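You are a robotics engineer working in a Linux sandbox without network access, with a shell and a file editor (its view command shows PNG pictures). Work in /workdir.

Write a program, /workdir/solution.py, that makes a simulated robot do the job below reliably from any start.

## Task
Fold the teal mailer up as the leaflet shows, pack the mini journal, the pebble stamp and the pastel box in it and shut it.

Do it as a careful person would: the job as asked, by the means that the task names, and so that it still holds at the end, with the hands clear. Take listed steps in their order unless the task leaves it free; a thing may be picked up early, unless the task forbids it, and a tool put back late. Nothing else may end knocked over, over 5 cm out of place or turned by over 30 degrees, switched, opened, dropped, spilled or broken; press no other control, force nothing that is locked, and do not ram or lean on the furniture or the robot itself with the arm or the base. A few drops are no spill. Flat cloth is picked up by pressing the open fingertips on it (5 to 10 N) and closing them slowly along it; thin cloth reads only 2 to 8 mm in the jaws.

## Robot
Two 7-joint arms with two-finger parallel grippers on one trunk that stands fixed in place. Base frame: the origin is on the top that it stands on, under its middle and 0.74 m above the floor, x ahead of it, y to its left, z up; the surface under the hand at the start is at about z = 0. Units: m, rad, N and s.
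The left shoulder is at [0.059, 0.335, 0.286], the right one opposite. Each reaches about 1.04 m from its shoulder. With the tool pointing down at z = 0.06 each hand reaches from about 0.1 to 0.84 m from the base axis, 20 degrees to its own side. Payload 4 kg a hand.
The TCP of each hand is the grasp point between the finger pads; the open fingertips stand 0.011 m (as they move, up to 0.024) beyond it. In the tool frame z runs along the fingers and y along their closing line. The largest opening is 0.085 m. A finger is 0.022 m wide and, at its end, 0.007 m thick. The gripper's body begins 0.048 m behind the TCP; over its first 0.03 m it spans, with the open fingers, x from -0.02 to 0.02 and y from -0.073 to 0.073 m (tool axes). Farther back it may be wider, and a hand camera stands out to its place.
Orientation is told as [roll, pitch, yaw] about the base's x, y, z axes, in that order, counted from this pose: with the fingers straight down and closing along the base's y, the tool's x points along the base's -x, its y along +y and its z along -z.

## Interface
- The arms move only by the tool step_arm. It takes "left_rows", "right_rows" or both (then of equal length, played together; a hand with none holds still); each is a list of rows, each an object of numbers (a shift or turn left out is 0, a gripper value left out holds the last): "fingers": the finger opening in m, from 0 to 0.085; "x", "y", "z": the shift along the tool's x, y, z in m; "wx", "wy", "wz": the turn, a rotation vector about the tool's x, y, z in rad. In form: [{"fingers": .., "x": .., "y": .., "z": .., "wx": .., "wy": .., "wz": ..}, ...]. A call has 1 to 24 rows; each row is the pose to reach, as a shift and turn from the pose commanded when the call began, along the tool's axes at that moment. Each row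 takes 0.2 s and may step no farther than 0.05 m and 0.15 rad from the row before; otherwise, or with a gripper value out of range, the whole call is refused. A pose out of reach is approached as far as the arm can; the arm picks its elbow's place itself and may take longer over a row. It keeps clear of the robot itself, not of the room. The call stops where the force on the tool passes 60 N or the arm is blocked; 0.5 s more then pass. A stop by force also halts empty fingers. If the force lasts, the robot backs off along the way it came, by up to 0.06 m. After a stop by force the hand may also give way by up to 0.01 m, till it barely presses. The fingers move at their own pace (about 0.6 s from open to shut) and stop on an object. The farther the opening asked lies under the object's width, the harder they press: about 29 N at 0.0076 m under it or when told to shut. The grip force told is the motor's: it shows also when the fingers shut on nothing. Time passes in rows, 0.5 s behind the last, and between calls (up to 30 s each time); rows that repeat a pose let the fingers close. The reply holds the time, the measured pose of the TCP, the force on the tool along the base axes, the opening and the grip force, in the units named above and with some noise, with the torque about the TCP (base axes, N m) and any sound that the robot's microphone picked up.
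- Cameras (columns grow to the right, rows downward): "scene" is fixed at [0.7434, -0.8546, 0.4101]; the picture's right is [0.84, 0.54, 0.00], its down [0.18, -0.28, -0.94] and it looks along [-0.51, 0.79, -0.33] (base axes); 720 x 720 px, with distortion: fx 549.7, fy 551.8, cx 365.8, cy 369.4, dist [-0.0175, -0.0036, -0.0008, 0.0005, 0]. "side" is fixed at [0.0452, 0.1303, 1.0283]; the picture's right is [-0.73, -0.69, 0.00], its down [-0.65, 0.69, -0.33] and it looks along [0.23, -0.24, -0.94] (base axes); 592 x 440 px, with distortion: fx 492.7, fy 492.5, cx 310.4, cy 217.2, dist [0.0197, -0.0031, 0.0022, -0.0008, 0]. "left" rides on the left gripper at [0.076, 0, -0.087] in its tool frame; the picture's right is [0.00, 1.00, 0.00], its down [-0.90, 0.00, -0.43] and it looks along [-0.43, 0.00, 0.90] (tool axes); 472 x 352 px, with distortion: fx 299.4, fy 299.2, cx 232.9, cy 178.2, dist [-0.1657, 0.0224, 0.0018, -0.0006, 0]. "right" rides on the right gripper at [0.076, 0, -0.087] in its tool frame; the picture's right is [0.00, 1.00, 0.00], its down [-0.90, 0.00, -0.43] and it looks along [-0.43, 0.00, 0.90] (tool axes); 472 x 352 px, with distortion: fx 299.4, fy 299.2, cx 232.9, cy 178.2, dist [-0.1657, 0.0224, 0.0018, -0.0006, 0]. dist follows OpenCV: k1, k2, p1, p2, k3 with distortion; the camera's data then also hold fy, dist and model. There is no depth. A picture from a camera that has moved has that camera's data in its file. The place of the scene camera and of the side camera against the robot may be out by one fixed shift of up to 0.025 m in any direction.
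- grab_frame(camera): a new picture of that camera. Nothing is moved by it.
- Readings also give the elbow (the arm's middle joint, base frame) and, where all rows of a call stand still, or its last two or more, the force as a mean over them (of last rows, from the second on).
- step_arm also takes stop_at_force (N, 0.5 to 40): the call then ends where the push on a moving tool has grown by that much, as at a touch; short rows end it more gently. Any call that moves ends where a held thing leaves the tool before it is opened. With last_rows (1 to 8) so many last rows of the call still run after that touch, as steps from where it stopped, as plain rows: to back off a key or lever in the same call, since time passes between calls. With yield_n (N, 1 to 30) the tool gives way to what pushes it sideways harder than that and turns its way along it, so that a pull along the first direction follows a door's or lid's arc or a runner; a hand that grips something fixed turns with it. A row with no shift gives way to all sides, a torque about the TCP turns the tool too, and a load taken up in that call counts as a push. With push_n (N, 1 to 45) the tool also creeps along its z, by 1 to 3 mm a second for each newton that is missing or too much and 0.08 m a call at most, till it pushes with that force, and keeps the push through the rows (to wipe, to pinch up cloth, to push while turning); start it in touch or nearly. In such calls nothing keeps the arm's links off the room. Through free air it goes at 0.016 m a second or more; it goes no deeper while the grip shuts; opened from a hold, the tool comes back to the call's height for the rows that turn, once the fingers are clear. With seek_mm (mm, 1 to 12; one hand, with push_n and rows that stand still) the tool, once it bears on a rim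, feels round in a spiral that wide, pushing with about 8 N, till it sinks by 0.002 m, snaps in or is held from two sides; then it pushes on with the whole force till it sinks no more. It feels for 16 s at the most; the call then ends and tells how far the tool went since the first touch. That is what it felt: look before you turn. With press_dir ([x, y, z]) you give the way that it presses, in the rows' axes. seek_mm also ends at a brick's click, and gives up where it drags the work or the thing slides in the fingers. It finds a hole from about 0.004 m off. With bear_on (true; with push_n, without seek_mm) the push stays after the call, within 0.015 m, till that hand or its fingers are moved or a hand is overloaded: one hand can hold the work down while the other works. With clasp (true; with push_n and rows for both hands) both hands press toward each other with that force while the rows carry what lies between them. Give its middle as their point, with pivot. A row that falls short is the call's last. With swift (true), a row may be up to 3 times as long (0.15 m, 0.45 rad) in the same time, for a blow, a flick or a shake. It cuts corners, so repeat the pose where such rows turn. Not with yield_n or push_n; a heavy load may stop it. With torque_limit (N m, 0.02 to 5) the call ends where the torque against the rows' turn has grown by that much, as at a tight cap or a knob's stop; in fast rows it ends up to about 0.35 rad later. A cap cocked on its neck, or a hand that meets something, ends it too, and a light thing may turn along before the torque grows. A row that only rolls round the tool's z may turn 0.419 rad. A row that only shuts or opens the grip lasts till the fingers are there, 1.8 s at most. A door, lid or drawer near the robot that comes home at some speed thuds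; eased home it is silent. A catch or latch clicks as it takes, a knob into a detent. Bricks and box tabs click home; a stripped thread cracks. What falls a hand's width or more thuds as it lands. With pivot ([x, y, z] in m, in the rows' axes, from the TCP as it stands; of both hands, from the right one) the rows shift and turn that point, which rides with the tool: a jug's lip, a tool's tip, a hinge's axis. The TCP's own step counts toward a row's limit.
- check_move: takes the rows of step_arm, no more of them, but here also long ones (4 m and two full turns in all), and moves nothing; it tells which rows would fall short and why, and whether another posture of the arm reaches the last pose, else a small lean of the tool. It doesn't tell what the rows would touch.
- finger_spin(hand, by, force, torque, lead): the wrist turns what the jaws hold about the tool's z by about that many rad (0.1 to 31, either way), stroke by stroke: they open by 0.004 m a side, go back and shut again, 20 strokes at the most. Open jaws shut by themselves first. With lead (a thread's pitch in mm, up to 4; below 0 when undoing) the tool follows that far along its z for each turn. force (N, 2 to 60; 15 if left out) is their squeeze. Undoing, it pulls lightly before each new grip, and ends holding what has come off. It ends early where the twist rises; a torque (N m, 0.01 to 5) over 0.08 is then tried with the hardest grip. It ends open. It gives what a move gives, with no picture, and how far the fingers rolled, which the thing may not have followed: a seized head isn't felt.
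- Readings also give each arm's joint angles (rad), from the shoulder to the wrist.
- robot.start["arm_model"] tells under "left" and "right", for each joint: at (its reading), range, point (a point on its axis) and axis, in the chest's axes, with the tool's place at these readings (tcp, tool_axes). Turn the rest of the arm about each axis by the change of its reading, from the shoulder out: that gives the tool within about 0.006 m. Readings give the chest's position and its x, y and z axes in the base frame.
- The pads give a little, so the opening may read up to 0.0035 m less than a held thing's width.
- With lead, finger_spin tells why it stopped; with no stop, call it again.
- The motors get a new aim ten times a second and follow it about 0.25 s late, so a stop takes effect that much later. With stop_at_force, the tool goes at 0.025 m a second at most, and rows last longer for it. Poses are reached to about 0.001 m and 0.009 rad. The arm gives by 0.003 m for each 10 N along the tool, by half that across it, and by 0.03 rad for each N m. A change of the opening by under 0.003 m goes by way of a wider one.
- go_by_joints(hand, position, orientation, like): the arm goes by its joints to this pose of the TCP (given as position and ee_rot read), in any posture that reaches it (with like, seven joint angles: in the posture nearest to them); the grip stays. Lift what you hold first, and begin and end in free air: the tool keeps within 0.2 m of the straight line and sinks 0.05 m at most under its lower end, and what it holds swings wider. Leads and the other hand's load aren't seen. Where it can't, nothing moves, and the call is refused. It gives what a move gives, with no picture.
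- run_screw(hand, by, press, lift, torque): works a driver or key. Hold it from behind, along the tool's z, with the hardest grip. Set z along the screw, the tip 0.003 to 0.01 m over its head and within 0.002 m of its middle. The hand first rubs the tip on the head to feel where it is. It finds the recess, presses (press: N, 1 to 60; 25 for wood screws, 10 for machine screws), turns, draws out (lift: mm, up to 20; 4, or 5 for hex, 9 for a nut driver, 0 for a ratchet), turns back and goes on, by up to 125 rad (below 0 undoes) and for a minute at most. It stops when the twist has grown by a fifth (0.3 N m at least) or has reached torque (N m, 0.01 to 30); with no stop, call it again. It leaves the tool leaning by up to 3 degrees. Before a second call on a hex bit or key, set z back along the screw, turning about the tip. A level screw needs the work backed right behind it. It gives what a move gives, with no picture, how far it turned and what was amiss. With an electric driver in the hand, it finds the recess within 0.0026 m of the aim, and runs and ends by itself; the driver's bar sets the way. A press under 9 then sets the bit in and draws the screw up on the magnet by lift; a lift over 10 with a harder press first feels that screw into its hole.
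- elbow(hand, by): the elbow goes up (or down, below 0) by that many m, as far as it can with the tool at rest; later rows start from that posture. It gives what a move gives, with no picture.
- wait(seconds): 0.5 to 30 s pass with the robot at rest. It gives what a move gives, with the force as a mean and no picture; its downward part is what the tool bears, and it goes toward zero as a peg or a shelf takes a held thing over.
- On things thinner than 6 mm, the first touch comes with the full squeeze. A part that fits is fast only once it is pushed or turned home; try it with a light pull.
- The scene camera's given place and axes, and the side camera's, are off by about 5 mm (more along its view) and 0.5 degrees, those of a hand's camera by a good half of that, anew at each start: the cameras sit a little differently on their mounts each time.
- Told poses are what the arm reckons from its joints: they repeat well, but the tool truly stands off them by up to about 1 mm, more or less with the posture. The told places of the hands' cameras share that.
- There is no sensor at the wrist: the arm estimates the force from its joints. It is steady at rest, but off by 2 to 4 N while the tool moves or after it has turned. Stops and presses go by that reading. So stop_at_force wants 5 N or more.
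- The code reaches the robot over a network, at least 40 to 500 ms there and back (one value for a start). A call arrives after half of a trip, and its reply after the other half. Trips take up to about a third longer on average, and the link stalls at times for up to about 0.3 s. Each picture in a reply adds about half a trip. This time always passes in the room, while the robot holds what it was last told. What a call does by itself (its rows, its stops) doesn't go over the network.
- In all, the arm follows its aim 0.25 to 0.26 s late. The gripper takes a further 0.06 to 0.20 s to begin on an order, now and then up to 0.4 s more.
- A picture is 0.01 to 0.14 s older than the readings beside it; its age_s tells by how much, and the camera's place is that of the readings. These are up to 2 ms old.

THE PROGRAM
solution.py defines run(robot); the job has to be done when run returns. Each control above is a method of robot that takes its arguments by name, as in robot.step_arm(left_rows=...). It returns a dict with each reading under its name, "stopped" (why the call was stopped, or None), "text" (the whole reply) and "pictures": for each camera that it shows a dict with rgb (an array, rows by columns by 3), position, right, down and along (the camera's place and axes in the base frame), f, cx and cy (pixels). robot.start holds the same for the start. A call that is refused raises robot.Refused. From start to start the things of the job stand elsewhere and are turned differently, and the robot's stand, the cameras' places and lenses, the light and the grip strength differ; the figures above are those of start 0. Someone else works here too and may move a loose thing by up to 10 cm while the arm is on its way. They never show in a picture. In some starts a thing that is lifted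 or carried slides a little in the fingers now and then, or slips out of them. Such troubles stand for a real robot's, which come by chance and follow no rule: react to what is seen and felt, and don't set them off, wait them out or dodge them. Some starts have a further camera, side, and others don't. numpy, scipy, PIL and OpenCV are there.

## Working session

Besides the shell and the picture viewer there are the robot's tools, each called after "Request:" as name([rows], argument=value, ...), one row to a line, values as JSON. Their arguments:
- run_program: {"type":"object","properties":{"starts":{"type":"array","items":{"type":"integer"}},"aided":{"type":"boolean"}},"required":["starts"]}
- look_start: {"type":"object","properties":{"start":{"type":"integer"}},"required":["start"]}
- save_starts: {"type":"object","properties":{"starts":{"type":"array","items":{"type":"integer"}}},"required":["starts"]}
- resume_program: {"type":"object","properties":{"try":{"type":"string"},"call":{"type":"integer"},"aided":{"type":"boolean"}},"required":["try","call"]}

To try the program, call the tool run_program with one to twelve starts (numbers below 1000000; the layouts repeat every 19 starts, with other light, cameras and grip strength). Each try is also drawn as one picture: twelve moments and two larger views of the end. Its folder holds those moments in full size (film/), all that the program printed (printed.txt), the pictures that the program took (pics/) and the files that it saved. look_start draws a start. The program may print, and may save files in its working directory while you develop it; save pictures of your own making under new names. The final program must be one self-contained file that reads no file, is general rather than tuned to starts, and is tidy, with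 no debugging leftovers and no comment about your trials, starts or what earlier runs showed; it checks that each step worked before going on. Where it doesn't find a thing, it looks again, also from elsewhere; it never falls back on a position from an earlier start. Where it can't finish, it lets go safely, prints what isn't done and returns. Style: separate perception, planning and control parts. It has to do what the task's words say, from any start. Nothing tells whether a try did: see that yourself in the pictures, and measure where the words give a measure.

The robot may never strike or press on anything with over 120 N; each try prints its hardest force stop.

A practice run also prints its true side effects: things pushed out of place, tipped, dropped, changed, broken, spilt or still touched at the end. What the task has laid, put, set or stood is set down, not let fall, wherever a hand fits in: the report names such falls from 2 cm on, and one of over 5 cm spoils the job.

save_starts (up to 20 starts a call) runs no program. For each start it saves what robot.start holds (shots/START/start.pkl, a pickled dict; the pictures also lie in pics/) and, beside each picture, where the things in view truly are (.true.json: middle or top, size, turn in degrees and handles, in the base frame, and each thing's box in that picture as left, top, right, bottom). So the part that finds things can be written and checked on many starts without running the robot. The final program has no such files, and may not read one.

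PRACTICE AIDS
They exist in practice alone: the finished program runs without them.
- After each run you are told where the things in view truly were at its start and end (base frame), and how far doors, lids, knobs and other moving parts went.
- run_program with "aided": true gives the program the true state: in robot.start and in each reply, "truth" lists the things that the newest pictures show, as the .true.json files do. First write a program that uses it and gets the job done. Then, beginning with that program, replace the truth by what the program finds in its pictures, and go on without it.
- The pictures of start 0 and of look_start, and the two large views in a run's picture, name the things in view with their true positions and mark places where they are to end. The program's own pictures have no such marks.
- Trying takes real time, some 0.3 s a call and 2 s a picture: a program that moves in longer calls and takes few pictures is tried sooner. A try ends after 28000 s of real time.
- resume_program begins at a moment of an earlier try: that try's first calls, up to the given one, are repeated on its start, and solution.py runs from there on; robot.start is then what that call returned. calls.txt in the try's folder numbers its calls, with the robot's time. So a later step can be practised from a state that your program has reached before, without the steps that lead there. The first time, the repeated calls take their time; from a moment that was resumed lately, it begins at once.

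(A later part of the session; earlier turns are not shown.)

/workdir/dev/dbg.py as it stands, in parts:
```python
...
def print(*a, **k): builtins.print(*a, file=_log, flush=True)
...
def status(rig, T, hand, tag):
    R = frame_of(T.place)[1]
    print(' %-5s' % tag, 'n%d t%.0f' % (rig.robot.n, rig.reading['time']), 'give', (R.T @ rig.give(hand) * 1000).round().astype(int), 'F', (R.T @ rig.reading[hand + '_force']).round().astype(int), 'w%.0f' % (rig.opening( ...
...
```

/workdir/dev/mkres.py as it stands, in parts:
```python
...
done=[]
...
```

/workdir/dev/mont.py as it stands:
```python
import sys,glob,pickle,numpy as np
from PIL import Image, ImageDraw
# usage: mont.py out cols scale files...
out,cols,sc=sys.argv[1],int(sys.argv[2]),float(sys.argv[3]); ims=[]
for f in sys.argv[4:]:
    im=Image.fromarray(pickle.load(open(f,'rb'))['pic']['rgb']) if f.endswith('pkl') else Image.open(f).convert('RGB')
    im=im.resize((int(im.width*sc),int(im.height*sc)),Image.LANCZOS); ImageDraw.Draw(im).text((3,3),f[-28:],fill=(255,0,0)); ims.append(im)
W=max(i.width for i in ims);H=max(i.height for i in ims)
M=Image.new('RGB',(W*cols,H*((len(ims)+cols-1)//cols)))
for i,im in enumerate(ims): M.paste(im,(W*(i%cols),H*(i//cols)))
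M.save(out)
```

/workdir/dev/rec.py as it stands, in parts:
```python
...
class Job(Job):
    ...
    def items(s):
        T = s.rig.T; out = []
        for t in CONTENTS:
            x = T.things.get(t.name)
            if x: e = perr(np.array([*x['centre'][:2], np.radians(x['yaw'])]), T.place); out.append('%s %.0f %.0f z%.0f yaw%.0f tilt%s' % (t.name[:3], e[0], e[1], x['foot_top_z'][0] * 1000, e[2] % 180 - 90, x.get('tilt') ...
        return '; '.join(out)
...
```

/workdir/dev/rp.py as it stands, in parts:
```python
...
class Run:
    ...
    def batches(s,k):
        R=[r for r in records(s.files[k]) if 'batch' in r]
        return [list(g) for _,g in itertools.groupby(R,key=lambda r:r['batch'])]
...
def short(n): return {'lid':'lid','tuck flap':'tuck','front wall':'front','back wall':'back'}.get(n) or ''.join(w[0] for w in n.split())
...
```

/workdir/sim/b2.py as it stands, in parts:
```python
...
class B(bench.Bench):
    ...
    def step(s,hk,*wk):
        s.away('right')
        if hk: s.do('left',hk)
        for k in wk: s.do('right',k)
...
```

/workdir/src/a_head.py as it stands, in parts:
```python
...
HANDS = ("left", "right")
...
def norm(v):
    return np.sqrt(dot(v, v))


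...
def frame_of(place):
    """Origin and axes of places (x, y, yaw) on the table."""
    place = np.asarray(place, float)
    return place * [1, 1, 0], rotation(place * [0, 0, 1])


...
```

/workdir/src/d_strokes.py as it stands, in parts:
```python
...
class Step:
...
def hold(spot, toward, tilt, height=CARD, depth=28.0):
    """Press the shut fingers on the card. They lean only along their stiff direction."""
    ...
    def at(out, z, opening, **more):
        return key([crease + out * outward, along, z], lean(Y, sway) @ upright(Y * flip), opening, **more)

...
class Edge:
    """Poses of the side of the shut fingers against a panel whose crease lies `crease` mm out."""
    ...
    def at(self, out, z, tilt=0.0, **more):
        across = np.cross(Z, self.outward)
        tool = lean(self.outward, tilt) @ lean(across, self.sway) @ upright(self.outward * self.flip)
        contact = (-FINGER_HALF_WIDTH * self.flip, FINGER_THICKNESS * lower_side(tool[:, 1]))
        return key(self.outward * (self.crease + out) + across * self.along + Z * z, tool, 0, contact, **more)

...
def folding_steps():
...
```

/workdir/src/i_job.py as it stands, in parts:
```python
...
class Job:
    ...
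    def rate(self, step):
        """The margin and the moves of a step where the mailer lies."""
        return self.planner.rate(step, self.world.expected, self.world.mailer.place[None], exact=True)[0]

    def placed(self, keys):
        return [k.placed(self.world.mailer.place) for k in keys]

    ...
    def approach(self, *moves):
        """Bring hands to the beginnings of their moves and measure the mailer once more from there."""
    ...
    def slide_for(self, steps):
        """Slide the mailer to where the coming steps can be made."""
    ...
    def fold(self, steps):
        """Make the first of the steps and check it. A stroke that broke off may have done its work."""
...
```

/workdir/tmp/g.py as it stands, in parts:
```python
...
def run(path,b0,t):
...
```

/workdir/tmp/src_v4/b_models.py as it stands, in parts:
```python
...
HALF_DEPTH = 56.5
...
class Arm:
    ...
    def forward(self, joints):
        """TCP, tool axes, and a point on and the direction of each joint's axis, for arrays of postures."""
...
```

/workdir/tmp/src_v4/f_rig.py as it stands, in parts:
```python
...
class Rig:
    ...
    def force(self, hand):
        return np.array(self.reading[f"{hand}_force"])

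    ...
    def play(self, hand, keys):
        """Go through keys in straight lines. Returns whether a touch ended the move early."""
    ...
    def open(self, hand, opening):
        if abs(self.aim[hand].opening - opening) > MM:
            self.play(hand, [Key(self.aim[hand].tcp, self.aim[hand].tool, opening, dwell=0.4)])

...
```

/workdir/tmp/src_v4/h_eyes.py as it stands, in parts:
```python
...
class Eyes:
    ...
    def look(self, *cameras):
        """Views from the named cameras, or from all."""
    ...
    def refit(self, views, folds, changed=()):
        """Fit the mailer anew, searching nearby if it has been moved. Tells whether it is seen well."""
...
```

```bash
cd /workdir && cat src/c_3things.py; grep -n "" runs/034_start899/log.txt | sed -n '/pack mini journal/,$p' | cut -c1-160 | head -60
```

```text
# ======================================================================
# Perception: the things to pack and the board under them
# ======================================================================

PINE, WALNUT, TEAL = (215, 170, 115), (95, 68, 58), (55, 115, 115)
COLOUR_AXES = np.float32([[0.3, 0.3, 0.3], [0.7, -0.7, 0], [0.4, 0.4, -0.8]])


@dataclass(frozen=True)
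class Thing:
    """A block (mm) and the print on its top: a ground colour and patches (x, y, width, length, colour)."""
    name: str
    width: float
    length: float
    height: float
    colour: tuple
    patches: tuple = ()

    def corners(self):
        return np.array([(-1, -1, 0), (1, -1, 0), (1, 1, 0), (-1, 1, 0)]) * [self.width, self.length, 0] * MM / 2

    def drawing(self, cell, ground):
        """Its top as it looks on a ground, in cells of the given size (mm)."""
        x, y = (np.arange(-(count := round(0.62 * size / cell)), count + 1) * cell for size in (self.width, self.length))
        image = np.float32(ground)
        for at_x, at_y, width, length, colour in ((0, 0, self.width, self.length, self.colour), *self.patches):
            cover = np.outer(np.clip((length / 2 - np.abs(y - at_y)) / cell + 0.5, 0, 1),
                             np.clip((width / 2 - np.abs(x - at_x)) / cell + 0.5, 0, 1))
            image = image + cover[..., None] * (colour - image)
        return np.float32(image)


BOARD = Thing("board", 100, 300, 6, WALNUT, ((0, 0, 40, 280, (160, 135, 110)),))
CONTENTS = (
    Thing("mini journal", 55, 78, 18, (130, 175, 220),
          ((0, 0, 38, 78, (125, 120, 122)), (0, 0, 24, 78, (248, 205, 178)), (0, 0, 10, 78, (250, 172, 194)))),
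    Thing("pastel box", 40, 66, 18, (250, 235, 95),
          ((-11.5, -15, 9, 28, (245, 140, 150)), (-1, -15, 10, 28, (125, 195, 185)), (13, -15, 4, 28, (220, 100, 45)),
           (0, 14, 28, 12, (205, 185, 70)))),
    Thing("pebble stamp", 36, 56, 19, (235, 220, 185),
          ((0, 0, 28, 49, (175, 172, 172)), (-11, 20, 7, 7, (70, 85, 135)), (11, 13, 5, 21, (90, 100, 140)),
           (11, -15, 4, 9, (90, 100, 140)))),
)


def likeness(image, drawing):
    """Correlation of a drawing with each part of an image. A chequered channel keeps plain parts from matching."""
    def features(rgb, chequer):
        plain = cv2.GaussianBlur(rgb @ COLOUR_AXES.T, (0, 0), 0.8)
        return np.dstack([plain, np.float32(np.indices(rgb.shape[:2]).sum(0) % 2 * chequer)])

    return cv2.matchTemplate(features(image, 30), features(drawing, 0), cv2.TM_CCOEFF_NORMED)


def best_match(thing, views, centre, radius, yaws, cell, top):
    """The place at which the views show the thing's top best, and the likeness there in the clearest view."""
    drawings = [thing.drawing(cell, ground) for ground in (PINE, WALNUT, TEAL) if ground != thing.colour]
    rim = np.array(drawings[0].shape[:2]) // 2
    count = int(radius / MM / cell)
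    rows, columns = (np.arange(-count - extra, count + extra + 1) * cell * MM for extra in rim)
    cells = np.stack(np.broadcast_arrays(columns, rows[:, None], top), axis=-1)
    found = []
    for yaw in yaws:
        points = to_world([*centre[:2], yaw], cells)
        images = [view.colours_at(points, PINE) for view in views]
        for drawing in drawings:
            scores = np.array([likeness(image, drawing) for image in images]).clip(0)
            total = (scores ** 4).sum(0)
            row, column = np.unravel_index(total.argmax(), total.shape)
            place = np.append(points[row + rim[0], column + rim[1], :2], yaw)
            found.append((total.max(), place, scores[:, row, column].max()))
    return max(found, key=lambda match: match[0])[1:]


def find_thing(thing, views, centre, radius, level_at):
    """The place of a thing within a radius of a centre; None if it doesn't show there.

    `level_at` gives the height of what lies under a place.
    """
    coarse = (radius, np.arange(0, 360, 15), thing.width / 12)
    fine = (thing.width / 5 * MM, np.arange(-9, 10, 1.5), thing.width / 36)
    place = np.append(centre[:2], 0.0)
    for reach, turns, cell in (coarse, fine):
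        top = level_at(place) + thing.height * MM
        place, score = best_match(thing, views, place, reach, place[2] + np.radians(turns), cell, top)
    find_thing.score = score
    return place if score > (0.3 if thing is BOARD else 0.65) else None


def find_board(views, centre, radius):
    """The place of the board that the things lie on; None if it doesn't show."""
    places = []
    for thing in CONTENTS:
        place = find_thing(thing, views, *((places[0], 0.25) if places else (centre, radius)), lambda _: BOARD.height * MM)
        places += [] if place is None else [place]
    if not places:
        return None
    return find_thing(BOARD, views, np.mean(places, axis=0), 0.14 - 0.035 * len(places), lambda _: 0.0)


205:## pack mini journal  call 715 t1310 real 3170
206:   L
207:   find mini journal ['right', 'scene', 'side'] 0.72 [-0.3 -2.2 -1. ]
208:   margin 25 right
209:   fit 0.02 [-1.2 -1.3  0.3] d0.6 lbe:77/90 | 
210:   find mini journal ['right'] 0.87 [-0.3 -0.7 -1. ]
211:   margin 25 right
212:   fit 0.02 [-1.1 -1.4 -0.1] d0.6 | 
213:   . give [0 0 0] w55 z28 stopped in row 10 (right hand): the force on the tool changed by as much as was asked; the commanded pose now lies on the row's li
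214:     min -2 20 z3 yaw0 tilt0; pas 167 -214 z6 yaw89 tilt0; peb 177 -117 z6 yaw81 tilt0
215:   fit 0.02 [-1.1 -1.6 -0.2] d0.6 | 
216:   L
217:   find mini journal ['left', 'scene', 'side'] 0.89 [0.8 1.4 0.5]
218:   margin 30 right
219:   fit 0.02 [-0.6 -1.2 -0.1] d0.6 | 
220:   fit 0.02 [-0.7 -1.4 -0.1] d0.6 | 
221:   L
222:   find mini journal ['left', 'scene', 'side'] 0.86 [ 1.3  1.  -0.5]
223:     min -6 50 z3 yaw10 tilt0; pas 166 -215 z6 yaw89 tilt0; peb 177 -117 z6 yaw81 tilt0
224:## pack pastel box  call 781 t1417 real 3333
225:   L
226:   find pastel box ['right', 'scene', 'side'] 0.85 [-0.3 -1.2  0. ]
227:   margin 20 right
228:   fit 0.03 [ 0.1 -1.9  0.1] d1.0 | 
229:   find pastel box ['right'] 0.90 [-1.4 -0.1  0. ]
230:   margin 20 right
231:   fit 0.02 [-1.  -1.8 -0.1] d0.6 | 
232:   . give [0 0 0] w40 z32 stopped in row 10 (right hand): the force on the tool changed by as much as was asked; the commanded pose now lies on the row's li
233:     min -6 50 z3 yaw10 tilt0; pas -1 -23 z3 yaw0 tilt0; peb 177 -117 z6 yaw81 tilt0
234:   fit 0.03 [-0.5 -1.7 -0.2] d0.6 | 
235:   L
236:   find pastel box ['left', 'scene', 'side'] 0.93 [-1.3 -1.1  0.5]
237:   margin 30 right
238:   fit 0.02 [-0.6 -1.5 -0.1] d0.6 | 
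239:   fit 0.02 [-0.8 -1.4 -0.1] d0.6 | 
240:   L
241:   find pastel box ['left', 'scene', 'side'] 0.87 [-0.1 -1.9 -0.5]
242:     min -6 50 z3 yaw10 tilt0; pas -6 -60 z3 yaw-14 tilt0; peb 177 -117 z6 yaw81 tilt0
243:## pack pebble stamp  call 844 t1522 real 3513
244:   L
245:   find pebble stamp ['right', 'scene', 'side'] 0.87 [-0.  -0.5 -1. ]
246:   margin 21 right
247:   fit 0.03 [-1.9 -1.2  0.5] d0.8 | 
248:   find pebble stamp ['right'] 0.83 [-1.  -0.5 -1. ]
249:   margin 21 right
250:   fit 0.02 [-0.9 -1.6 -0.1] d0.6 | 
251:   . give [0 0 0] w36 z34 stopped in row 10 (right hand): the force on the tool changed by as much as was asked; the commanded pose now lies on the row's li
252:     min -6 50 z3 yaw10 tilt0; pas -5 -62 z3 yaw-13 tilt0; peb -3 -10 z3 yaw0 tilt0
253:   fit 0.03 [-1.1 -1.6 -0.1] d0.6 lbe:76/90 |  BOX 350 -285 -7.9
254:   L
255:   find pebble stamp ['left', 'scene', 'side'] 0.82 [-1.6 -0.5  0.5]
256:     min -7 57 z3 yaw8 tilt0; pas -7 -65 z3 yaw-8 tilt0; peb -3 -9 z3 yaw-0 tilt0
257:## shut the lid  call 887 t1599 real 3665
258:   margin 23 left
259:   fit 0.02 [-1.7 -0.6  0.3] d0.6 | 
260:   H36/12
261:   fit 0.02 [-1.7 -1.1  0.3] d0.6 lbe:78/90 | 
262:   fit 0.02 [ 0.2 -1.2  0. ] d0.6 | tuck=100 lid=78 back=91 BOX 364 -287 -15.3
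263:   VERDICT True 78 true 77.8
264:The mailer is folded, packed and shut.
```

```bash
cd /workdir && cat src/h_eyes.py
```

```text
# ======================================================================
# Control: looking
# ======================================================================

SURVEY_HEIGHT = 0.36
NEARBY = (0.13, 0.13, 0.7)
TELLING_AREA = 0.0008


@dataclass
class World:
    """What is known: the mailer as last seen, the angles that the finished steps leave, and the room."""
    mailer: Mailer = None
    room: Room = None
    expected: dict = field(default_factory=dict)


class Eyes:
    """Takes pictures, from other places where that is needed, and keeps the world up to date."""

    def __init__(self, rig, planner, hands, world):
        self.rig, self.planner, self.hands, self.world = rig, planner, hands, world
        self.fixed = [camera for camera in rig.robot.start["pictures"] if camera not in HANDS]
        self.mounts = {camera: np.zeros(6) for camera in (*self.fixed, *HANDS)}

    def look(self, *cameras):
        """Views from the named cameras, or from all."""
        shape = np.vstack([arm.outward_shape(self.rig.joints(hand), self.rig.opening(hand))
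                           for hand, arm in self.rig.arms.items()])
        views = [View(name, self.rig.picture(name), self.mounts[name], shape) for name in cameras or self.mounts]
        if self.rig.loaded:
            for view in views:
                view.overlook(np.append(self.rig.pose(self.rig.loaded)[0] - 0.015 * Z, 0.058))
        return views

    def look_at(self, point, distance, earlier=(), hands=HANDS):
        """A hand's view of a point, steep and unlike the earlier views; none if no hand gets there."""
        options = []
        for hand in hands:
            postures, slants = self.planner.viewpoints(hand, point, distance, self.world.mailer.points())
            for joints, slant in zip(postures, slants):
                across = self.rig.arms[hand].forward(joints)[1][:, 1]
                novelty = min([norm(across - view.axes[0]) for view in earlier if view.camera == hand], default=1)
                cost = slant / 15 + norm((joints - self.rig.joints(hand)) * JOINT_WEIGHTS) - 3 * novelty
                options.append((cost, hand, joints))
        for _, hand, joints in sorted(options, key=lambda option: option[0])[:4]:
            with contextlib.suppress(Setback):
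                self.hands.park(other(hand), self.rig.arms[hand].balls(joints)[None], 0.12)
                self.hands.bring({hand: joints})
                self.rig.open(hand, WIDE_OPEN * MM)
                return self.look(hand)
        return []

    def survey(self):
        """Find the flat mailer, calibrate the cameras on it and map the table."""
        views = self.look()
        for hand in HANDS:
            with contextlib.suppress(Setback):
                self.rig.shift(hand, max(0.0, SURVEY_HEIGHT - self.rig.pose(hand)[0][2]) * Z)
        views += self.look(*HANDS)
        self.calibrate(views)
        self.map_room(views, find_board(views, self.world.mailer.middle(), 0.65))
        for _ in range(3):
            close = self.look(*self.fixed)
            for hand, distance in itertools.product(HANDS, (0.48, 0.32, 0.45, 0.32)):
                close += self.look_at(self.world.mailer.middle(), distance, close, [hand])
            close += self.look(*self.fixed)
            views += close
            if self.calibrate(close):
                break
        else:
            raise GiveUp("the flat mailer wasn't found")
        self.map_room(views, self.world.room.board)
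        around = []
        for bearing in (90, 145, 215, 270):
            around += self.look_at(self.world.mailer.middle() + 0.38 * self.world.room.axes @ heading(bearing), 0.5)
        board = find_board(around[:2] + self.look(*self.fixed), self.world.mailer.middle(), 0.65)
        self.map_room(views + around, board)

    def calibrate(self, views):
        """Fit the flat mailer and the camera mounts together. Tells whether all views agree with the result."""
        for mount in self.mounts.values():
            mount[:] = 0
        mailer = Mailer(np.array([0.35, 0.0, 0.0]), {}).searched(views, (0.45, 0.7, np.pi))
        self.world.mailer = mailer = mailer.fitted(views, {}, self.mounts).fitted(views, {}, self.mounts)
        card, something_else = np.transpose([mailer.coverage([view]) for view in views])
        return card.sum() > 0.2 and np.all(something_else < 0.05 * card + 0.001)

    def map_room(self, views, board):
        self.world.room = self.planner.room = Room(views, self.world.mailer, board)

    def refit(self, views, folds, changed=()):
        """Fit the mailer anew, searching nearby if it has been moved. Tells whether it is seen well."""
        guess = replace(self.world.mailer, folds=self.world.mailer.folds | folds)
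        expected = self.world.expected | folds
        for search in (False, True):
            mailer = guess.searched(views, NEARBY) if search else guess
            if changed or search:
                mailer = mailer.fitted(views, expected)
            for crease in changed:
                mailer = mailer.with_best_angle(views, crease)
            mailer = mailer.fitted(views, expected | {crease: mailer.folds[crease] for crease in changed})
            if mailer.shows_in(views):
                self.world.mailer = mailer
                return True
        return False

    def track(self, folds=None, changed=()):
        """Measure the mailer, at need from elsewhere. Gives the views that showed it."""
        views = self.look()
        for attempt in range(4):
            if self.refit(views, folds or {}, changed if attempt < 2 else list(self.world.expected) + list(changed)):
                return views
            self.hands.let_go()
            views = views[-5:] + self.look_at(self.world.mailer.middle(), 0.42, views) + self.look(*self.fixed)
        raise Setback("the mailer doesn't show as it should")

    def shows_fold(self, step):
        """Whether the crease that a step works on stands where the step should leave it."""
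        crease, angle = next(iter(step.leaves.items()))
        before = {name: self.world.expected.get(name, 0) for name in step.leaves}
        undone = step.mishap or {crease: min(before[crease], angle - 45)}

        def looks_done(lead):
            mailer = self.world.mailer
            rival = replace(mailer, folds=mailer.folds | undone)
            return (mailer.folds[crease] >= angle - step.shortfall
                    and mailer.agreement(views) > rival.agreement(views) + lead)

        views = self.track(step.leaves, [crease])
        if looks_done(TELLING_AREA):
            return True
        for _ in range(2):
            views += self.look_at(self.world.mailer.middle(), 0.42, views)
        views += self.look(*self.fixed)
        self.refit(views, step.leaves, list(step.leaves))
        if looks_done(-TELLING_AREA):
            return True
        if not self.refit(views, before):
            self.refit(views, before, list(before))
        return False

    def find(self, thing, centres, radius):
        """The place of a thing, looked for round each of the centres in turn."""
        for centre in centres:
            views = self.look_at(centre * [1, 1, 0], 0.4)
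            place = find_thing(thing, views + self.look(*self.fixed), centre, radius, self.level_at)
            if place is not None:
                return place
        raise Setback(f"the {thing.name} doesn't show")

    def slip_in_hand(self, thing, tilt):
        """How far (mm, along the mailer's X) a thing held over the mailer sits off its place in the fingers."""
        axes, yaws = frame_of(self.world.mailer.place)[1], self.world.mailer.place[2] + np.array([-1, 1]) * np.pi / 2
        foot = self.rig.pose(self.rig.loaded)[0] - axes @ gripping(thing, tilt, 0).tcp
        place, score = best_match(thing, self.look(self.rig.loaded), foot, 0.025, yaws, 2, foot[2] + thing.height * MM)
        return (place - foot)[:2] @ axes[:2, 0] / MM if score > 0.25 else 0.0

    def level_at(self, place):
        return CARD * MM if lies_inside(self.world.mailer.relative(place)) else self.world.room.level_at(place)
```

```bash
cd /workdir && for n in 761 782 805 826 849 871 886 899 912 936 958 980; do python3 dev/lg2.py runs/034_start$n | sed 's/<[^>]*>//g' | grep -E "==|#raise back|#crease back" | cut -c1-200; done; cat tmp/g.py
```

```text
== runs/034_start761
#raise back wall c160 m2l SLIDE from [0.053 -0.216 0.077] front=49 BOX 58 -214 15.3 Attempt 1 failed: no hand can slide the mailer 
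#raise back wall c176 m3l SLIDE from [0.057 -0.216 0.266]   front=51 BOX 27 -221 15.3 SLID to [0.024 -0.222 0.266] t499 m-5l SLIDE from [0.024 -0.222 0.266]   lfe=-3 BOX -61 -209 42.3  BOX -73 -204 42
#crease back wall c256 m8r H37/21  P37/9 -8 back=90 lid=-40 lbe=-43 VT89 
== runs/034_start782
#raise back wall c141 m26r H36/13 back=47 tuck=21 VT47 
#crease back wall c165 m29r H34/14 P32/17 -0 lbe=-43 back=90 lid=-41 tuck=17 VT90 
== runs/034_start805
#raise back wall c124 m-54r SLIDE from [0.257 -0.437 -2.041] BOX 273 -214 -84.2 SLID to [0.274 -0.214 -1.462] t335 m29l H39/12 tuck=20 back=44 VT47 
#crease back wall c163 m16l  H36/11  P21/18 -0  tuck=17 rbe=-42 lid=-34 back=91 VT95 
== runs/034_start826
#raise back wall c146 m27r H35/12 back=46 tuck=20 VT47 
#crease back wall c168 m29r H36/14 P34/17 -0 lbe=-43 back=91 lid=-40 tuck=17 BOX 316 134 -11.8 VT89 
== runs/034_start849
#raise back wall c130 m22l H36/11 back=45 tuck=19 VT46 
#crease back wall c155 m3l SLIDE from [0.276 -0.192 -0.452] back=43 BOX 331 -250 -8.7 SLID to [0.331 -0.25 -0.151] t423 m27l H35/13 P38/23 -18  lid=93 llw=-16 tuck=-39 BOX 336 -252 -15.0 L L  rlw=-16 
#crease back wall c213 m28l  H36/12  P2/0 -76 stopped in row 23 (left hand): FORCE 70 N H34/12 Attempt 2 failed: stopped in row 23 (left hand): FORCE 70 N 
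#crease back wall c236  back=35 tuck=-58 BOX 347 -258 -20.8 L L    VF36 m27l  H37/12  P3/0 -76 stopped in row 24 (left hand): FORCE 65 N H35/11 Attempt 3 failed: stopped in row 24 (left hand): FORCE 6
#crease back wall c277  back=32 lid=91 BOX 352 -261 -23.9 L L    VF34 m28l  H35/12  P3/0 -75 stopped in row 24 (left hand): FORCE 68 N H35/11 Attempt 4 failed: stopped in row 24 (left hand): FORCE 68 
#crease back wall c318  back=29 BOX 354 -263 -23.0 L L    VF31 m28l  H34/12  P25/21 -0  lid=98 rlw=-36 llw=-36 L L    VF29 Attempt 5 failed: couldn't crease the back wall Stopped (too many failed atte
== runs/034_start871
#raise back wall c128 m27l H39/13 tuck=19 back=46 VT48 
#crease back wall c153 m15l H36/11 P27/18 -0 tuck=17 rbe=-42 lid=-39 back=90 VT90 
== runs/034_start886
#raise back wall c202 m28l H35/27 BOX 391 383 -25.8 tuck=19 back=47 VT47 
#crease back wall c227 m-1000N SLIDE from [0.39 0.383 -0.449] back=43 BOX 367 239 8.4 SLID to [0.367 0.237 0.147] t523 m29r  H37/15  P4/0 -127 stopped in row 18 (right hand): FORCE 72 N H36/15 Attempt
#crease back wall c272  tuck=13 lid=5 back=36 BOX 376 242 8.2 L L   VF37 m29r  H36/15  P32/22 -18  tuck=-46 lid=89 back=26 llw=-11 BOX 380 243 7.4 L  rlw=-12 L L   VF27 Attempt 2 failed: couldn't crea
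#crease back wall c342 m29r  H36/15  P28/20 -2  tuck=-52 lid=98 llw=-37 BOX 382 243 7.0 L L  rlw=-37   VF37 Attempt 3 failed: couldn't crease the back wall 
#crease back wall c391 m29r   L  H37/14  P29/22 -0  llw=-39 L L  rlw=-39   VF40 Attempt 4 failed: couldn't crease the back wall 
#crease back wall c452 m29r   L  H37/15  P32/22 -0  L L    VF43 Attempt 5 failed: couldn't crease the back wall Stopped (too many failed attempts). Not done: fold it up, pack it, shut it. 
== runs/034_start899
#raise back wall c148 m29l H38/15 tuck=18 back=47 VT49 
#crease back wall c170 m14l H38/13 P28/17 -0 tuck=16 lid=-34 rbe=-43 back=91 VT92 
== runs/034_start912
#raise back wall c134 m28l H37/13  back=46 tuck=20 VT48 
#crease back wall c158 m29l H36/14 P25/18 -0 back=90 lid=-40 lbe=-41 tuck=17 VT89 
== runs/034_start936
#raise back wall c144 m14l H35/12  back=44 llw=-24 tuck=20 L L  VT44 
#crease back wall c181 m28l H36/14 P31/18 -0 back=90 lid=-40 lbe=-42 llw=-18 tuck=17 VT89 
== runs/034_start958
#raise back wall c159 m30l H37/14 back=45 tuck=21 BOX 385 -205 -6.0 VT47 
#crease back wall c181 m28l H35/14  P27/18 -0 lbe=-42 back=90 lid=-40 tuck=17 VT90 
== runs/034_start980
#raise back wall c139 m30r H35/11 tuck=19 back=44 BOX 376 236 10.0 VT45 
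#crease back wall c163 m29r H36/12 P27/18 -0 lbe=-43 tuck=16 back=90 lid=-40 VT89 
import numpy as np
def pol(r,a): return r*np.array([np.cos(np.radians(a)),np.sin(np.radians(a))])
def prof(a): return np.interp(a,[0,70,72,100,125,160,175,300],[0,2,9,12,27,27,33,33])
def card(b,t): h=pol(173,b); return np.array([pol(r,b) for r in np.linspace(20,173,40)]+[h+pol(r,b+t) for r in np.linspace(0,56,15)])
def gaps(p,tilt,b,t):
    u=pol(1,90-tilt); n=pol(1,180-tilt); c=card(b,t)-p; a=c@u; return a,np.where(a>=0,c@n-prof(a)-1.5,99)
def run(path,b0,t):
    out=[]
    for A,B in zip(path,path[1:]):
        for s in np.linspace(0,1,7)[1:]:
            o,z,tilt=np.array(A)*(1-s)+np.array(B)*s; b=b0
            while gaps([o,z],tilt,b,t)[1].min()<0: b+=.25
            a,g=gaps([o,z],tilt,b,t)
            if b>b0: out.append('%d:%d/%d'%(b,a[-1],g[-1]))
    print(b0,t,*out)
print('old'); run([(185,14,0),(110,14,10),(45,28,20),(23,45,20)],45,18)
for b in(35,42,47): run([(185,8,0),(140,5,20),(58,50,20),(23,47,20)],b,18)
for b in(35,42,47): run([(185,8,0),(130,5,25),(52,48,25),(23,47,20)],b,18)
```

```bash
cd /workdir && cat src/f_rig.py; cat dev/res.py dev/rp.py; grep -n "def status" -A8 dev/dbg.py; grep -n "def look" -A10 dev/dbg.py
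```

```text
# ======================================================================
# Control: the robot's calls
# ======================================================================

ROW_TIME = 0.2
ROW_TURN = 0.14
ROWS_PER_CALL = 24
OPENING_STEP = 0.0034
TOUCH = 7.0
LEAST_SOFTNESS = 0.00022


def rows_between(start, goal):
    turn = turn_between(start.tool, goal.tool)
    count = int(np.ceil(max(norm(goal.tcp - start.tcp) / goal.pace, norm(turn) / ROW_TURN,
                            abs(goal.opening - start.opening) / 0.03, 0.5)))
    return [Key(start.tcp + (goal.tcp - start.tcp) * t, start.tool @ rotation(turn * t),
                start.opening + (goal.opening - start.opening) * t) for t in np.arange(1, count + 1) / count]


class Rig:
    """Turns keys into calls and keeps the newest readings."""

    def __init__(self, robot):
        self.robot, self.reading, self.heard = robot, robot.start, ""
        self.loaded = None
        chest = np.array(robot.start["chest position"])
        self.arms = {hand: Arm(robot.start["arm_model"][hand], chest) for hand in HANDS}
        self.aim = {hand: Key(*self.pose(hand), self.opening(hand)) for hand in HANDS}

    def pose(self, hand):
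        turn = Rotation.from_euler("xyz", self.reading[f"{hand}_ee_rot"]).as_matrix()
        return np.array(self.reading[f"{hand}_position"]), turn @ TOOL_AT_REST

    def joints(self, hand):
        return np.array(self.reading[f"{hand}_joint angles"])

    def opening(self, hand):
        return self.reading[f"{hand}_gripper_width"]

    def force(self, hand):
        return np.array(self.reading[f"{hand}_force"])

    def give(self, hand):
        """How far a hand has been pushed off its aim."""
        return self.pose(hand)[0] - self.aim[hand].tcp

    def picture(self, camera):
        return self.robot.grab_frame(camera=camera)["pictures"][camera]

    def note(self, reply):
        self.reading = reply
        self.heard += reply["text"]
        return reply

    def take_aim_from_reading(self, hand):
        self.aim[hand] = Key(*self.pose(hand), self.aim[hand].opening)

    def play(self, hand, keys):
        """Go through keys in straight lines. Returns whether a touch ended the move early."""
        rows = []
        for goal in keys:
            if goal.push or goal.feel:
                self.send(hand, rows)
                rows = []
            leg = rows_between(rows[-1] if rows else self.aim[hand], goal)
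            if goal.push:
                self.press(hand, goal)
            elif goal.feel:
                if self.send(hand, leg, stop_at_force=TOUCH):
                    return True
            elif goal.dwell > 1.5:
                self.send(hand, rows + leg)
                self.wait(goal.dwell - 1)
                rows = []
            else:
                rows += leg + leg[-1:] * round(goal.dwell / ROW_TIME)
        return self.send(hand, rows)

    def press(self, hand, goal):
        """Go toward a key as far as it takes to press with its force, and follow the card as it yields."""
        for pause in np.array([0.2, 0.8]) * goal.dwell:
            for _ in range(5):
                force, way = norm(self.force(hand)), goal.tcp - self.aim[hand].tcp
                softness = norm(self.give(hand)) / force if force > 2 * TOUCH else LEAST_SOFTNESS
                advance = min((goal.push - force) * softness, norm(way), 0.012)
                if advance < 0.7 * MM:
                    break
                self.shift(hand, advance * unit(way), pace=4 * MM)
            if pause:
                self.wait(pause)

    def wait(self, seconds):
        self.note(self.robot.wait(seconds=float(seconds)))

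    def send(self, hand, rows, **feeling):
        while rows:
            start, batch = self.aim[hand], rows[:ROWS_PER_CALL]
            reply = self.note(self.robot.step_arm(**{f"{hand}_rows": [self.row(start, k) for k in batch]}, **feeling))
            self.aim[hand], done = batch[-1], len(batch)
            if reply["stopped"] or "out of reach" in reply["text"]:
                number = re.search(r"row (\d+)", reply["stopped"] or reply["text"])
                done = min(int(number[1]), done) if number else done
                self.aim[hand] = Key(*self.pose(hand), batch[done - 1].opening)
                if norm(self.force(other(hand))) < 2 * TOUCH:
                    self.take_aim_from_reading(other(hand))
                if "left the tool" not in (reply["stopped"] or ""):
                    if reply["stopped"] and feeling:
                        return True
                elif self.loaded != hand:
                    return self.play(hand, [replace(k, pace=0.045, dwell=0) for k in rows[done - 1:]])
                raise Setback(reply["stopped"] or f"out of the {hand} hand's reach")
            rows = rows[done:]
        return False

    @staticmethod
    def row(start, goal):
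        change = np.r_[start.tool.T @ (goal.tcp - start.tcp), turn_between(start.tool, goal.tool)]
        fingers = min(round(goal.opening / OPENING_STEP) * OPENING_STEP, WIDE_OPEN * MM)
        return dict(zip(("x", "y", "z", "wx", "wy", "wz"), change.tolist()), fingers=fingers)

    def open(self, hand, opening):
        if abs(self.aim[hand].opening - opening) > MM:
            self.play(hand, [Key(self.aim[hand].tcp, self.aim[hand].tool, opening, dwell=0.4)])

    def shift(self, hand, by, **more):
        aim = self.aim[hand]
        self.play(hand, [Key(aim.tcp + by, aim.tool, aim.opening, **more)])

    def swing(self, hand, goal):
        """A straight move of the joints, in pieces short enough to keep the robot on that line."""
        start = self.joints(hand)
        for joints in np.linspace(start, goal, 2 + int(norm((goal - start) * JOINT_WEIGHTS)))[1:]:
            tcp, tool = self.arms[hand].forward(joints)[:2]
            orientation = Rotation.from_matrix(tool @ TOOL_AT_REST).as_euler("xyz")
            try:
                self.note(self.robot.go_by_joints(hand=hand, position=tcp.tolist(), orientation=orientation.tolist(),
                                                  like=joints.tolist()))
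            except self.robot.Refused:
                if norm(joints - self.joints(hand)) < 0.5:
                    self.play(hand, [Key(tcp, tool, self.aim[hand].opening)])
                else:
                    self.swing(hand, (joints + self.joints(hand)) / 2)
                    self.swing(hand, joints)
            self.take_aim_from_reading(hand)
            if self.reading["stopped"]:
                raise Setback(f"the {hand} hand: {self.reading['stopped']}")


ARM_MODEL = STATE['start']['arm_model']
def resumed(robot):
    job = Job(robot); d = dict(STATE['room']); mounts = d.pop('mounts'); room = Room.__new__(Room)
    for k, v in d.items(): setattr(room, k, None if v is None else np.array(v))
    room.front = getattr(room, 'front', room.high[0] + .015)
    solid = np.arange(60) * CELL < room.heights[..., None]; solid[0, 0, 0] = True
    room.distances = np.float32(ndimage.distance_transform_edt(~solid) - ndimage.distance_transform_edt(solid)) * CELL
    job.world.room = job.planner.room = room; job.world.expected = STATE['expected']; job.world.mailer = Mailer(np.array(STATE['place']), STATE['folds'], 0.0005)
    job.eyes.fixed = [c for c in ('scene', 'side') if c in mounts]; job.eyes.mounts = {c: np.array(mounts[c]) for c in (*job.eyes.fixed, *HANDS)}
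    return job
def go_on(job):
    steps = [s for s in folding_steps() if s.name not in STATE['done']]; n = STATE['nsteps']
    for number in range(min(n, len(steps))): job.persist(job.fold, steps[number:])
    if n > len(steps): job.pack_all()
    if n > len(steps) + 3: job.shut(); job.hands.withdraw()
def run(robot):
    try: go_on(resumed(robot)); JOB.head('end'); JOB.eyes.look('scene'); JOB.rig.aided and print(JOB.rig.T.news(), JOB.items())
    except Exception: print(traceback.format_exc()[-900:])
"""replay helpers for recorded runs"""
exec(open('/workdir/dev/off.py').read())
def records(f):
    out=[]
    with open(f,'rb') as h:
        while True:
            try: out.append(pickle.load(h))
            except Exception: return out
class Run:
    def __init__(s,d):
        s.d=d if '/' in d else glob.glob('/workdir/runs/'+d)[0]; s.files=sorted(glob.glob(s.d+'/rec*.pkl')); st=records(s.files[0])[0]
        s.arms={h:Arm(st['arm_model'][h],np.array(st['chest position'])) for h in HANDS}
    def view(s,r,mount=None):
        shape=np.vstack([s.arms[h].outward_shape(r['q'][h],r['w'][h]) for h in HANDS])
        v=View(r['camera'],dict(r['pic'],rgb=cv2.imdecode(r['jpg'],1)),r['mount'] if mount is None else mount,shape); h=r.get('loaded')
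        if h: v.overlook(np.append(s.arms[h].forward(r['q'][h])[0]-.015*Z,.058))
        return v
    def batches(s,k):
        R=[r for r in records(s.files[k]) if 'batch' in r]
        return [list(g) for _,g in itertools.groupby(R,key=lambda r:r['batch'])]
    def views(s,b): return [s.view(r) for r in b]
def short(n): return {'lid':'lid','tuck flap':'tuck','front wall':'front','back wall':'back'}.get(n) or ''.join(w[0] for w in n.split())
STEPS={s.name:s for s in folding_steps()+[shutting_step()]}
49:def status(rig, T, hand, tag):
50-    R = frame_of(T.place)[1]
51-    print(' %-5s' % tag, 'n%d t%.0f' % (rig.robot.n, rig.reading['time']), 'give', (R.T @ rig.give(hand) * 1000).round().astype(int), 'F', (R.T @ rig.reading[hand + '_force']).round().astype(int), 'w%.0f' % (rig.opening(hand) * 1000), T.news(), *extra(rig.heard.replace('time:', '\ntime:'))); rig.heard = ''
52-def marked(rig, T, hand, keys):
53-    part = []
54-    for k in keys:
55-        part.append(k)
56-        if k.mark or k is keys[-1]:
57-            rig.play(hand, part); part = []; T.look(tag=k.mark or 'end'); status(rig, T, hand, k.mark or 'end')
29:    def look(s, cams=('side', 'scene'), tag=''):
30-        for c in cams:
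31-            try: r = s.rig.robot.grab_frame(camera=c)
32-            except s.rig.robot.Refused: continue
33-            s.take(r); p = r['pictures'][c]
34-            d = np.append(s.place[:2], .06) - p['position']; z = d @ p['along']; u = (p['cx'] + p['f'] * (d @ p['right']) / z, p['cy'] + p['f'] * (d @ p['down']) / z); w = int(p['f'] * .46 / z)
35-            im = cv2.resize(cv2.getRectSubPix(np.ascontiguousarray(p['rgb']), (w, w), tuple(map(float, u))), (360, 360), interpolation=cv2.INTER_CUBIC)
36-            cv2.imwrite('%s%03d_%s.jpg' % (c[:2], s.n, tag), im[:, :, ::-1])
37-        s.n += 1
38-    def points(s): return to_world(s.place, card_points(s.folds))
39-    def news(s):
```

```bash
cd /workdir && cat > tmp/v.py <<'E'
exec(open('/workdir/dev/rp.py').read())
for d in sorted(glob.glob('/workdir/runs/034_*')):
    R=Run(d); heads=[l for l in open(d+'/log.txt') if l.startswith('##')]
    for k,h in enumerate(heads):
        if 'crease the back' in h:
            for b in R.batches(k+1):
                r=b[0]; o,A=frame_of(r['place']); P={}
                for hd in HANDS:
                    tcp,tool=R.arms[hd].forward(r['q'][hd])[:2]; P[hd]=(A.T@(tcp-o)*1000,A.T@tool[:,2])
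                if min(p[0][2] for p in P.values())<40:
                    print(d[-3:],[(hd[0],p[0].round(),np.degrees(np.arcsin(p[1][:2])).round()) for hd,p in P.items()],{short(n):round(r['folds'][n],1) for n in('back wall','lid','tuck flap')}); break
            break
E
python3 tmp/v.py | sed 's/array//g'; sed -n 228,275p runs/034_start886/calls.txt | tr '\n' ';' | sed 's/grab_frame/g/g; s/step_arm/s/g; s/go_by_joints/j/g; s/ s / /g'
```

```text
761 [('l', ([ 21., -54.,  28.]), ([-22.,  -0.])), ('r', ([-269.,   50.,  127.]), ([ 0., -0.]))] {'back': 44.7, 'lid': 0.6, 'tuck': 18.5}
782 [('l', ([ 22., -55.,  29.]), ([-22.,  -0.])), ('r', ([-258.,  -54.,  141.]), ([ 0., -0.]))] {'back': 46.7, 'lid': 0.7, 'tuck': 20.6}
805 [('l', ([-258.,  -47.,  135.]), ([ -0., -15.])), ('r', ([20., 56., 29.]), ([-22.,  -0.]))] {'back': 44.2, 'lid': 0.7, 'tuck': 20.1}
826 [('l', ([ 22., -55.,  28.]), ([-22.,   0.])), ('r', ([-256.,  -53.,  141.]), ([-0., -0.]))] {'back': 46.0, 'lid': 0.8, 'tuck': 19.9}
849 [('l', ([-260.,   54.,  141.]), ([-0.,  0.])), ('r', ([ 24., -55.,  28.]), ([-22.,   0.]))] {'back': 42.8, 'lid': -0.4, 'tuck': 19.0}
871 [('l', ([-257.,  -45.,  135.]), ([-0., -0.])), ('r', ([24., 55., 28.]), ([-22.,   1.]))] {'back': 46.1, 'lid': 0.7, 'tuck': 19.3}
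886 [('l', ([ 22., -58.,  28.]), ([-22.,  -0.])), ('r', ([-261.,  -55.,  141.]), ([-0.,  0.]))] {'back': 42.7, 'lid': -0.3, 'tuck': 18.7}
899 [('l', ([-246.,   48.,  128.]), ([ -0., -15.])), ('r', ([22., 56., 28.]), ([-22.,   0.]))] {'back': 47.4, 'lid': 0.9, 'tuck': 18.2}
912 [('l', ([-262.,  -37.,  141.]), ([-0.,  0.])), ('r', ([ 21., -56.,  29.]), ([-22.,  -0.]))] {'back': 46.5, 'lid': 0.7, 'tuck': 20.3}
936 [('l', ([-260.,   55.,  142.]), ([-0., -0.])), ('r', ([ 22., -55.,  29.]), ([-22.,   0.]))] {'back': 44.0, 'lid': 0.7, 'tuck': 20.0}
958 [('l', ([-263.,   52.,  141.]), ([0., 0.])), ('r', ([ 22., -57.,  28.]), ([-22.,   0.]))] {'back': 44.8, 'lid': 0.7, 'tuck': 20.6}
980 [('l', ([ 24., -55.,  29.]), ([-22.,  -0.])), ('r', ([-260.,  -54.,  141.]), ([ 0., -0.]))] {'back': 44.5, 'lid': 0.7, 'tuck': 19.4}
228 492.4 j;229 496.1 j;230 498.3 s;231 501.0 j;232 502.9 j;233 504.8 j;234 504.9 g;235 505.1 g;236 505.2 g;237 505.3 g;238 510.3 s;239 515.7 s;240 518.0 s;241 519.2 s;242 522.6 s;243 522.7 g;244 522.8 g;245 523.0 g;246 523.1 g;247 526.3 s;248 527.6 j;249 532.3 j;250 535.0 j;251 537.8 j;252 539.0 j;253 540.1 j;254 540.1 g;255 540.3 g;256 540.4 g;257 540.5 g;258 543.3 s;259 544.2 s;260 545.0 s;261 545.1 g;262 545.2 g;263 545.4 g;264 545.7 g;265 550.2 s;266 551.1 s;267 552.1 s;268 552.9 s;269 558.3 s;270 560.9 s;271 562.5 s;272 565.0 s;273 565.1 g;274 565.3 g;275 565.4 g;
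```

```bash
cd /workdir && cat > tmp/g2.py <<'E'
exec(open('tmp/g.py').read().split("print('old')")[0])
for b,t in((42.4,18.7),(44.7,20),(48,18)): run([(182,10,5),(138,5,22),(95,38,22),(45,52,20),(18,48,20)],b,t)
for b,t in((42.4,18.7),(45,18),(48,18),(55,20)): run([(185,14,0),(110,14,10),(45,28,20),(23,45,20)],b,t)
E
python3 tmp/g2.py; ls runs | grep -v start; ls -d runs/03[0-2]*; ls runs/032*/ | head -40
```

```text
42.4 18.7 42:151/0 45:151/0 47:151/0 49:152/0 52:151/1 55:154/3 58:157/5 60:159/6 63:160/8 66:161/9 69:161/11 70:163/12 72:165/13 73:166/14 75:167/16 76:168/17 78:169/18
44.7 20 44:151/0 47:151/0 49:151/1 52:151/2 54:154/3 57:157/5 60:158/7 63:160/9 66:161/10 69:161/12 70:163/13 72:164/14 73:166/16 75:167/17 76:168/19 78:169/20
48 18 50:152/0 52:151/1 55:154/2 58:157/5 61:159/6 64:160/8 66:161/9 69:162/11 71:163/11 72:165/13 74:166/14 75:167/15 77:169/17 78:169/18
42.4 18.7 44:156/0 47:163/0 50:169/0 53:175/0 55:179/0 57:182/0 58:182/0 60:183/1 61:183/1 63:184/3 66:184/7 68:184/10 70:182/12 71:180/13 73:178/15 74:176/16 75:174/16 76:172/17
45 18 47:163/0 50:169/0 53:175/0 55:179/0 57:182/0 59:183/0 60:183/0 62:184/0 64:184/3 66:184/6 68:184/10 70:183/12 71:181/13 73:179/14 74:176/15 75:174/16 77:172/17
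48 18 50:169/0 53:175/0 55:179/0 57:182/0 59:183/0 60:183/0 62:184/0 64:184/3 66:184/6 68:184/10 70:183/12 71:181/13 73:179/14 74:176/15 75:174/16 77:172/17
55 20 57:182/0 58:182/0 60:183/0 61:183/1 64:184/4 66:184/8 68:184/12 70:182/13 71:180/15 73:178/15 74:176/17 75:173/18 77:171/19
runs/030_start310
runs/031_start310
runs/032_start310
calls.txt
film
film.png
log.txt
pics
printed.txt
rec00.pkl
rec01.pkl
rec02.pkl
sc000_jam.jpg
si000_jam.jpg
solution.py
```

```bash
cd /workdir && cat > tmp/x.py <<'E'
def go_on(job):
    steps=[s for s in folding_steps() if s.name not in STATE['done']]; rig=job.rig; T=rig.T
    job.fold(steps); step=steps[1]; print(T.folds['back wall'])
    job.slide_for(steps[1:]); print(T.folds['back wall'])
    m,holder,worker=job.rate(step); job.approach(holder,worker); job.hands.hold(holder); job.eyes.refit(job.eyes.look(),{})
    n=[k is worker.keys for k in step.strokes].index(True); along,sway=list(itertools.product((45,-45),(0,-15,15)))[n]; print(along,sway,worker.hand,'call',rig.robot.n,T.folds['back wall'])
    e=Edge(-X,HALF_DEPTH,along,sway,1)
    def run(name,pts):
        print(name); done=[]
        try:
            for p in pts:
                rig.play(worker.hand,job.placed([e.at(*p)])); done.append(p); T.look(('scene',),'%s%d_%d'%(name,*p[:2])); status(rig,T,worker.hand,'%d,%d'%p[:2])
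                if norm(rig.force(worker.hand))>20: break
        except Setback as s: print(s)
    run('a',[(182,10,5),(160,7,14),(138,5,22),(124,16,22),(110,27,22),(95,38,22),(78,43,21),(62,47,21),(45,52,20),(18,48,20)])
E
python3 dev/mkres.py 034_start849 130 2 tmp/x.py
```

```text
resume at ('raise the back wall', '130') done 2
```

Request:
resume_program(try="034_start849", call=130, aided=true)

```text
start 849: the program ran to its end; ended at 459 s after 69 calls; force stops 0; side effects: swap box is still touched; swap box flap is still touched; picture: runs/035_start849/film.png
truly, at the start (base frame, m): teal mailer middle [0.272, -0.194, 0.002], turned 63.0 degrees; mini journal middle [0.021, 0.157, 0.015], turned 108.0 degrees; teal mailer inside top [0.269, -0.192, 0.003], turned 63.0 degrees; pebble stamp middle [0.124, 0.185, 0.016], turned 99.0 degrees; pastel box middle [0.22, 0.206, 0.015], turned 107.0 degrees; teal mailer front wall middle [0.351, -0.233, 0.002], turned to 0.0 degrees (shut 90.0, open 0.0); teal mailer right front ear middle [0.404, -0.126, 0.002], turned to -0.0 degrees (shut 90.0, open 0.0); teal mailer right inner wall middle [0.362, -0.016, 0.002], turned to 0.0 degrees (shut 90.0, open 0.0); teal mailer left front ear middle [0.295, -0.34, 0.002], turned to -0.0 degrees (shut 90.0, open 0.0); teal mailer right outer wall middle [0.331, -0.078, 0.002], turned to -0.0 degrees (shut 90.0, open 0.0); teal mailer right wall top middle [0.347, -0.047, 0.002], turned to 0.0 degrees (shut 90.0, open 0.0); teal mailer left outer wall middle [0.214, -0.31, 0.002], turned to -0.0 degrees (shut 90.0, open 0.0); narrow walnut board middle [0.114, 0.181, 0.003], turned 104.0 degrees; teal mailer right back ear middle [0.249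, -0.048, 0.002], turned to 0.0 degrees (shut 90.0, open 0.0); teal mailer left wall top middle [0.198, -0.341, 0.002], turned to 0.0 degrees (shut 90.0, open 0.0); teal mailer back wall middle [0.194, -0.154, 0.002], turned to -0.0 degrees (shut 90.0, open 0.0)
truly, at the end (base frame, m): teal mailer middle [0.343, -0.251, 0.002], turned 79.0 degrees; mini journal middle [0.021, 0.157, 0.015], turned 108.0 degrees; teal mailer inside top [0.339, -0.25, 0.003], turned 79.0 degrees; pebble stamp middle [0.124, 0.185, 0.016], turned 99.0 degrees; pastel box middle [0.22, 0.206, 0.015], turned 107.0 degrees; teal mailer lid middle [0.192, -0.221, 0.069], turned to -0.9 degrees (shut 90.0, open 0.0); teal mailer front wall middle [0.416, -0.265, 0.027], turned to 54.9 degrees (shut 90.0, open 0.0); teal mailer right lid wing middle [0.213, -0.113, 0.069], turned to 0.5 degrees (shut 90.0, open 0.0); teal mailer left front ear middle [0.392, -0.383, 0.026], turned to -0.0 degrees (shut 90.0, open 0.0); teal mailer left outer wall middle [0.318, -0.378, 0.002], turned to 0.1 degrees (shut 90.0, open 0.0); teal mailer tuck flap middle [0.14, -0.211, 0.126], turned to 39.4 degrees (shut 90.0, open 0.0); teal mailer left wall top middle [0.311, -0.412, 0.002], turned to -0.0 degrees (shut 90.0, open 0.0); teal mailer back wall middle [0.262, -0.235, 0.02], turned to 35.1 degrees (shut 90.0, open 0.0); teal mailer left back ear middle [0.24, -0.353, 0.019], turned to 0.1 degrees (shut 90.0, open 0.0); teal mailer right back ear middle [0.286, -0.117, 0.019], turned to 0.2 degrees (shut 90.0, open 0.0); teal mailer left inner wall middle [0.304, -0.446, 0.002], turned to -0.0 degrees (shut 90.0, open 0.0)
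truly, parts that move: teal mailer front wall turns from 90 (shut) to 0 (open) degrees: 0 at the start, 0 to 90.8 on the way, 54.9 at the end; teal mailer right front ear turns from 90 (shut) to 0 (open) degrees: -0 at the start, -0 to -0 on the way, 0 at the end; teal mailer right inner wall turns from 90 (shut) to 0 (open) degrees: 0 at the start, 0 to 0 on the way, 0 at the end; teal mailer left front ear turns from 90 (shut) to 0 (open) degrees: -0 at the start, -0 to -0 on the way, -0 at the end; teal mailer right outer wall turns from 90 (shut) to 0 (open) degrees: -0 at the start, -0 to 0.1 on the way, 0 at the end; teal mailer right wall top turns from 90 (shut) to 0 (open) degrees: 0 at the start, 0 to 0 on the way, 0 at the end; teal mailer left outer wall turns from 90 (shut) to 0 (open) degrees: -0 at the start, -0 to 0.8 on the way, 0.1 at the end; teal mailer right back ear turns from 90 (shut) to 0 (open) degrees: 0 at the start, 0 to 0.2 on the way, 0.2 at the end
```

```bash
cd /workdir; cat runs/035_start849/log.txt | cut -c1-170; python3 dev/mont.py tmp/a.png 5 0.9 runs/035_start849/sc0*.jpg
```

```text
## raise the back wall  call 0 t334 real 602
   margin 22 left
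   fit 0.02 [-0.4 -0.4  0.2] d0.5 | tuck=51 front=55 BOX 276 -192 -25.8
   H39/11
   fit 0.03 [-1.5 -0.7  0. ] d0.5 | 
   fit 0.02 [-0.6 -0.3 -0.1] d0.5 | tuck=19 back=45
   VERDICT True 46 true 44.9
44.9
   SLIDE from [ 0.275 -0.192 -0.451]
   fit 0.02 [-1.1  0.1  0.1] d0.5 | 
   fit 0.02 [-0.4  0.2  0.2] d0.5 | back=43 BOX 341 -250 -10.9
   SLID to [ 0.34  -0.25  -0.187] t420
43.2
   margin 28 left
   fit 0.02 [-0.  -0.   0.2] d0.5 | 
   H38/13
   fit 0.02 [-0.8  0.   0.2] d0.6 | 
-45 0 left call 58 43.2
a
 182,10 n60 t453 give [-1  0  0] F [0 0 1] w0 tuck=15 back=32
 160,7 n62 t454 give [0 0 0] F [-1  1  1] w0 tuck=28 back=28
 138,5 n64 t456 give [-3  0  2] F [-6  1  7] w0 tuck=43 back=26
 124,16 n66 t457 give [-7 -1  3] F [-11   3   5] w0 tuck=45 back=30
 110,27 n68 t458 give [-10  -1   6] F [-17   3  11] w0 tuck=39 back=35 BOX 343 -251 -11.1
## end  call 68 t458 real 905
 min -394 338 z6 yaw29 tilt0; pas -208 425 z6 yaw28 tilt0; peb -299 386 z6 yaw20 tilt0
```

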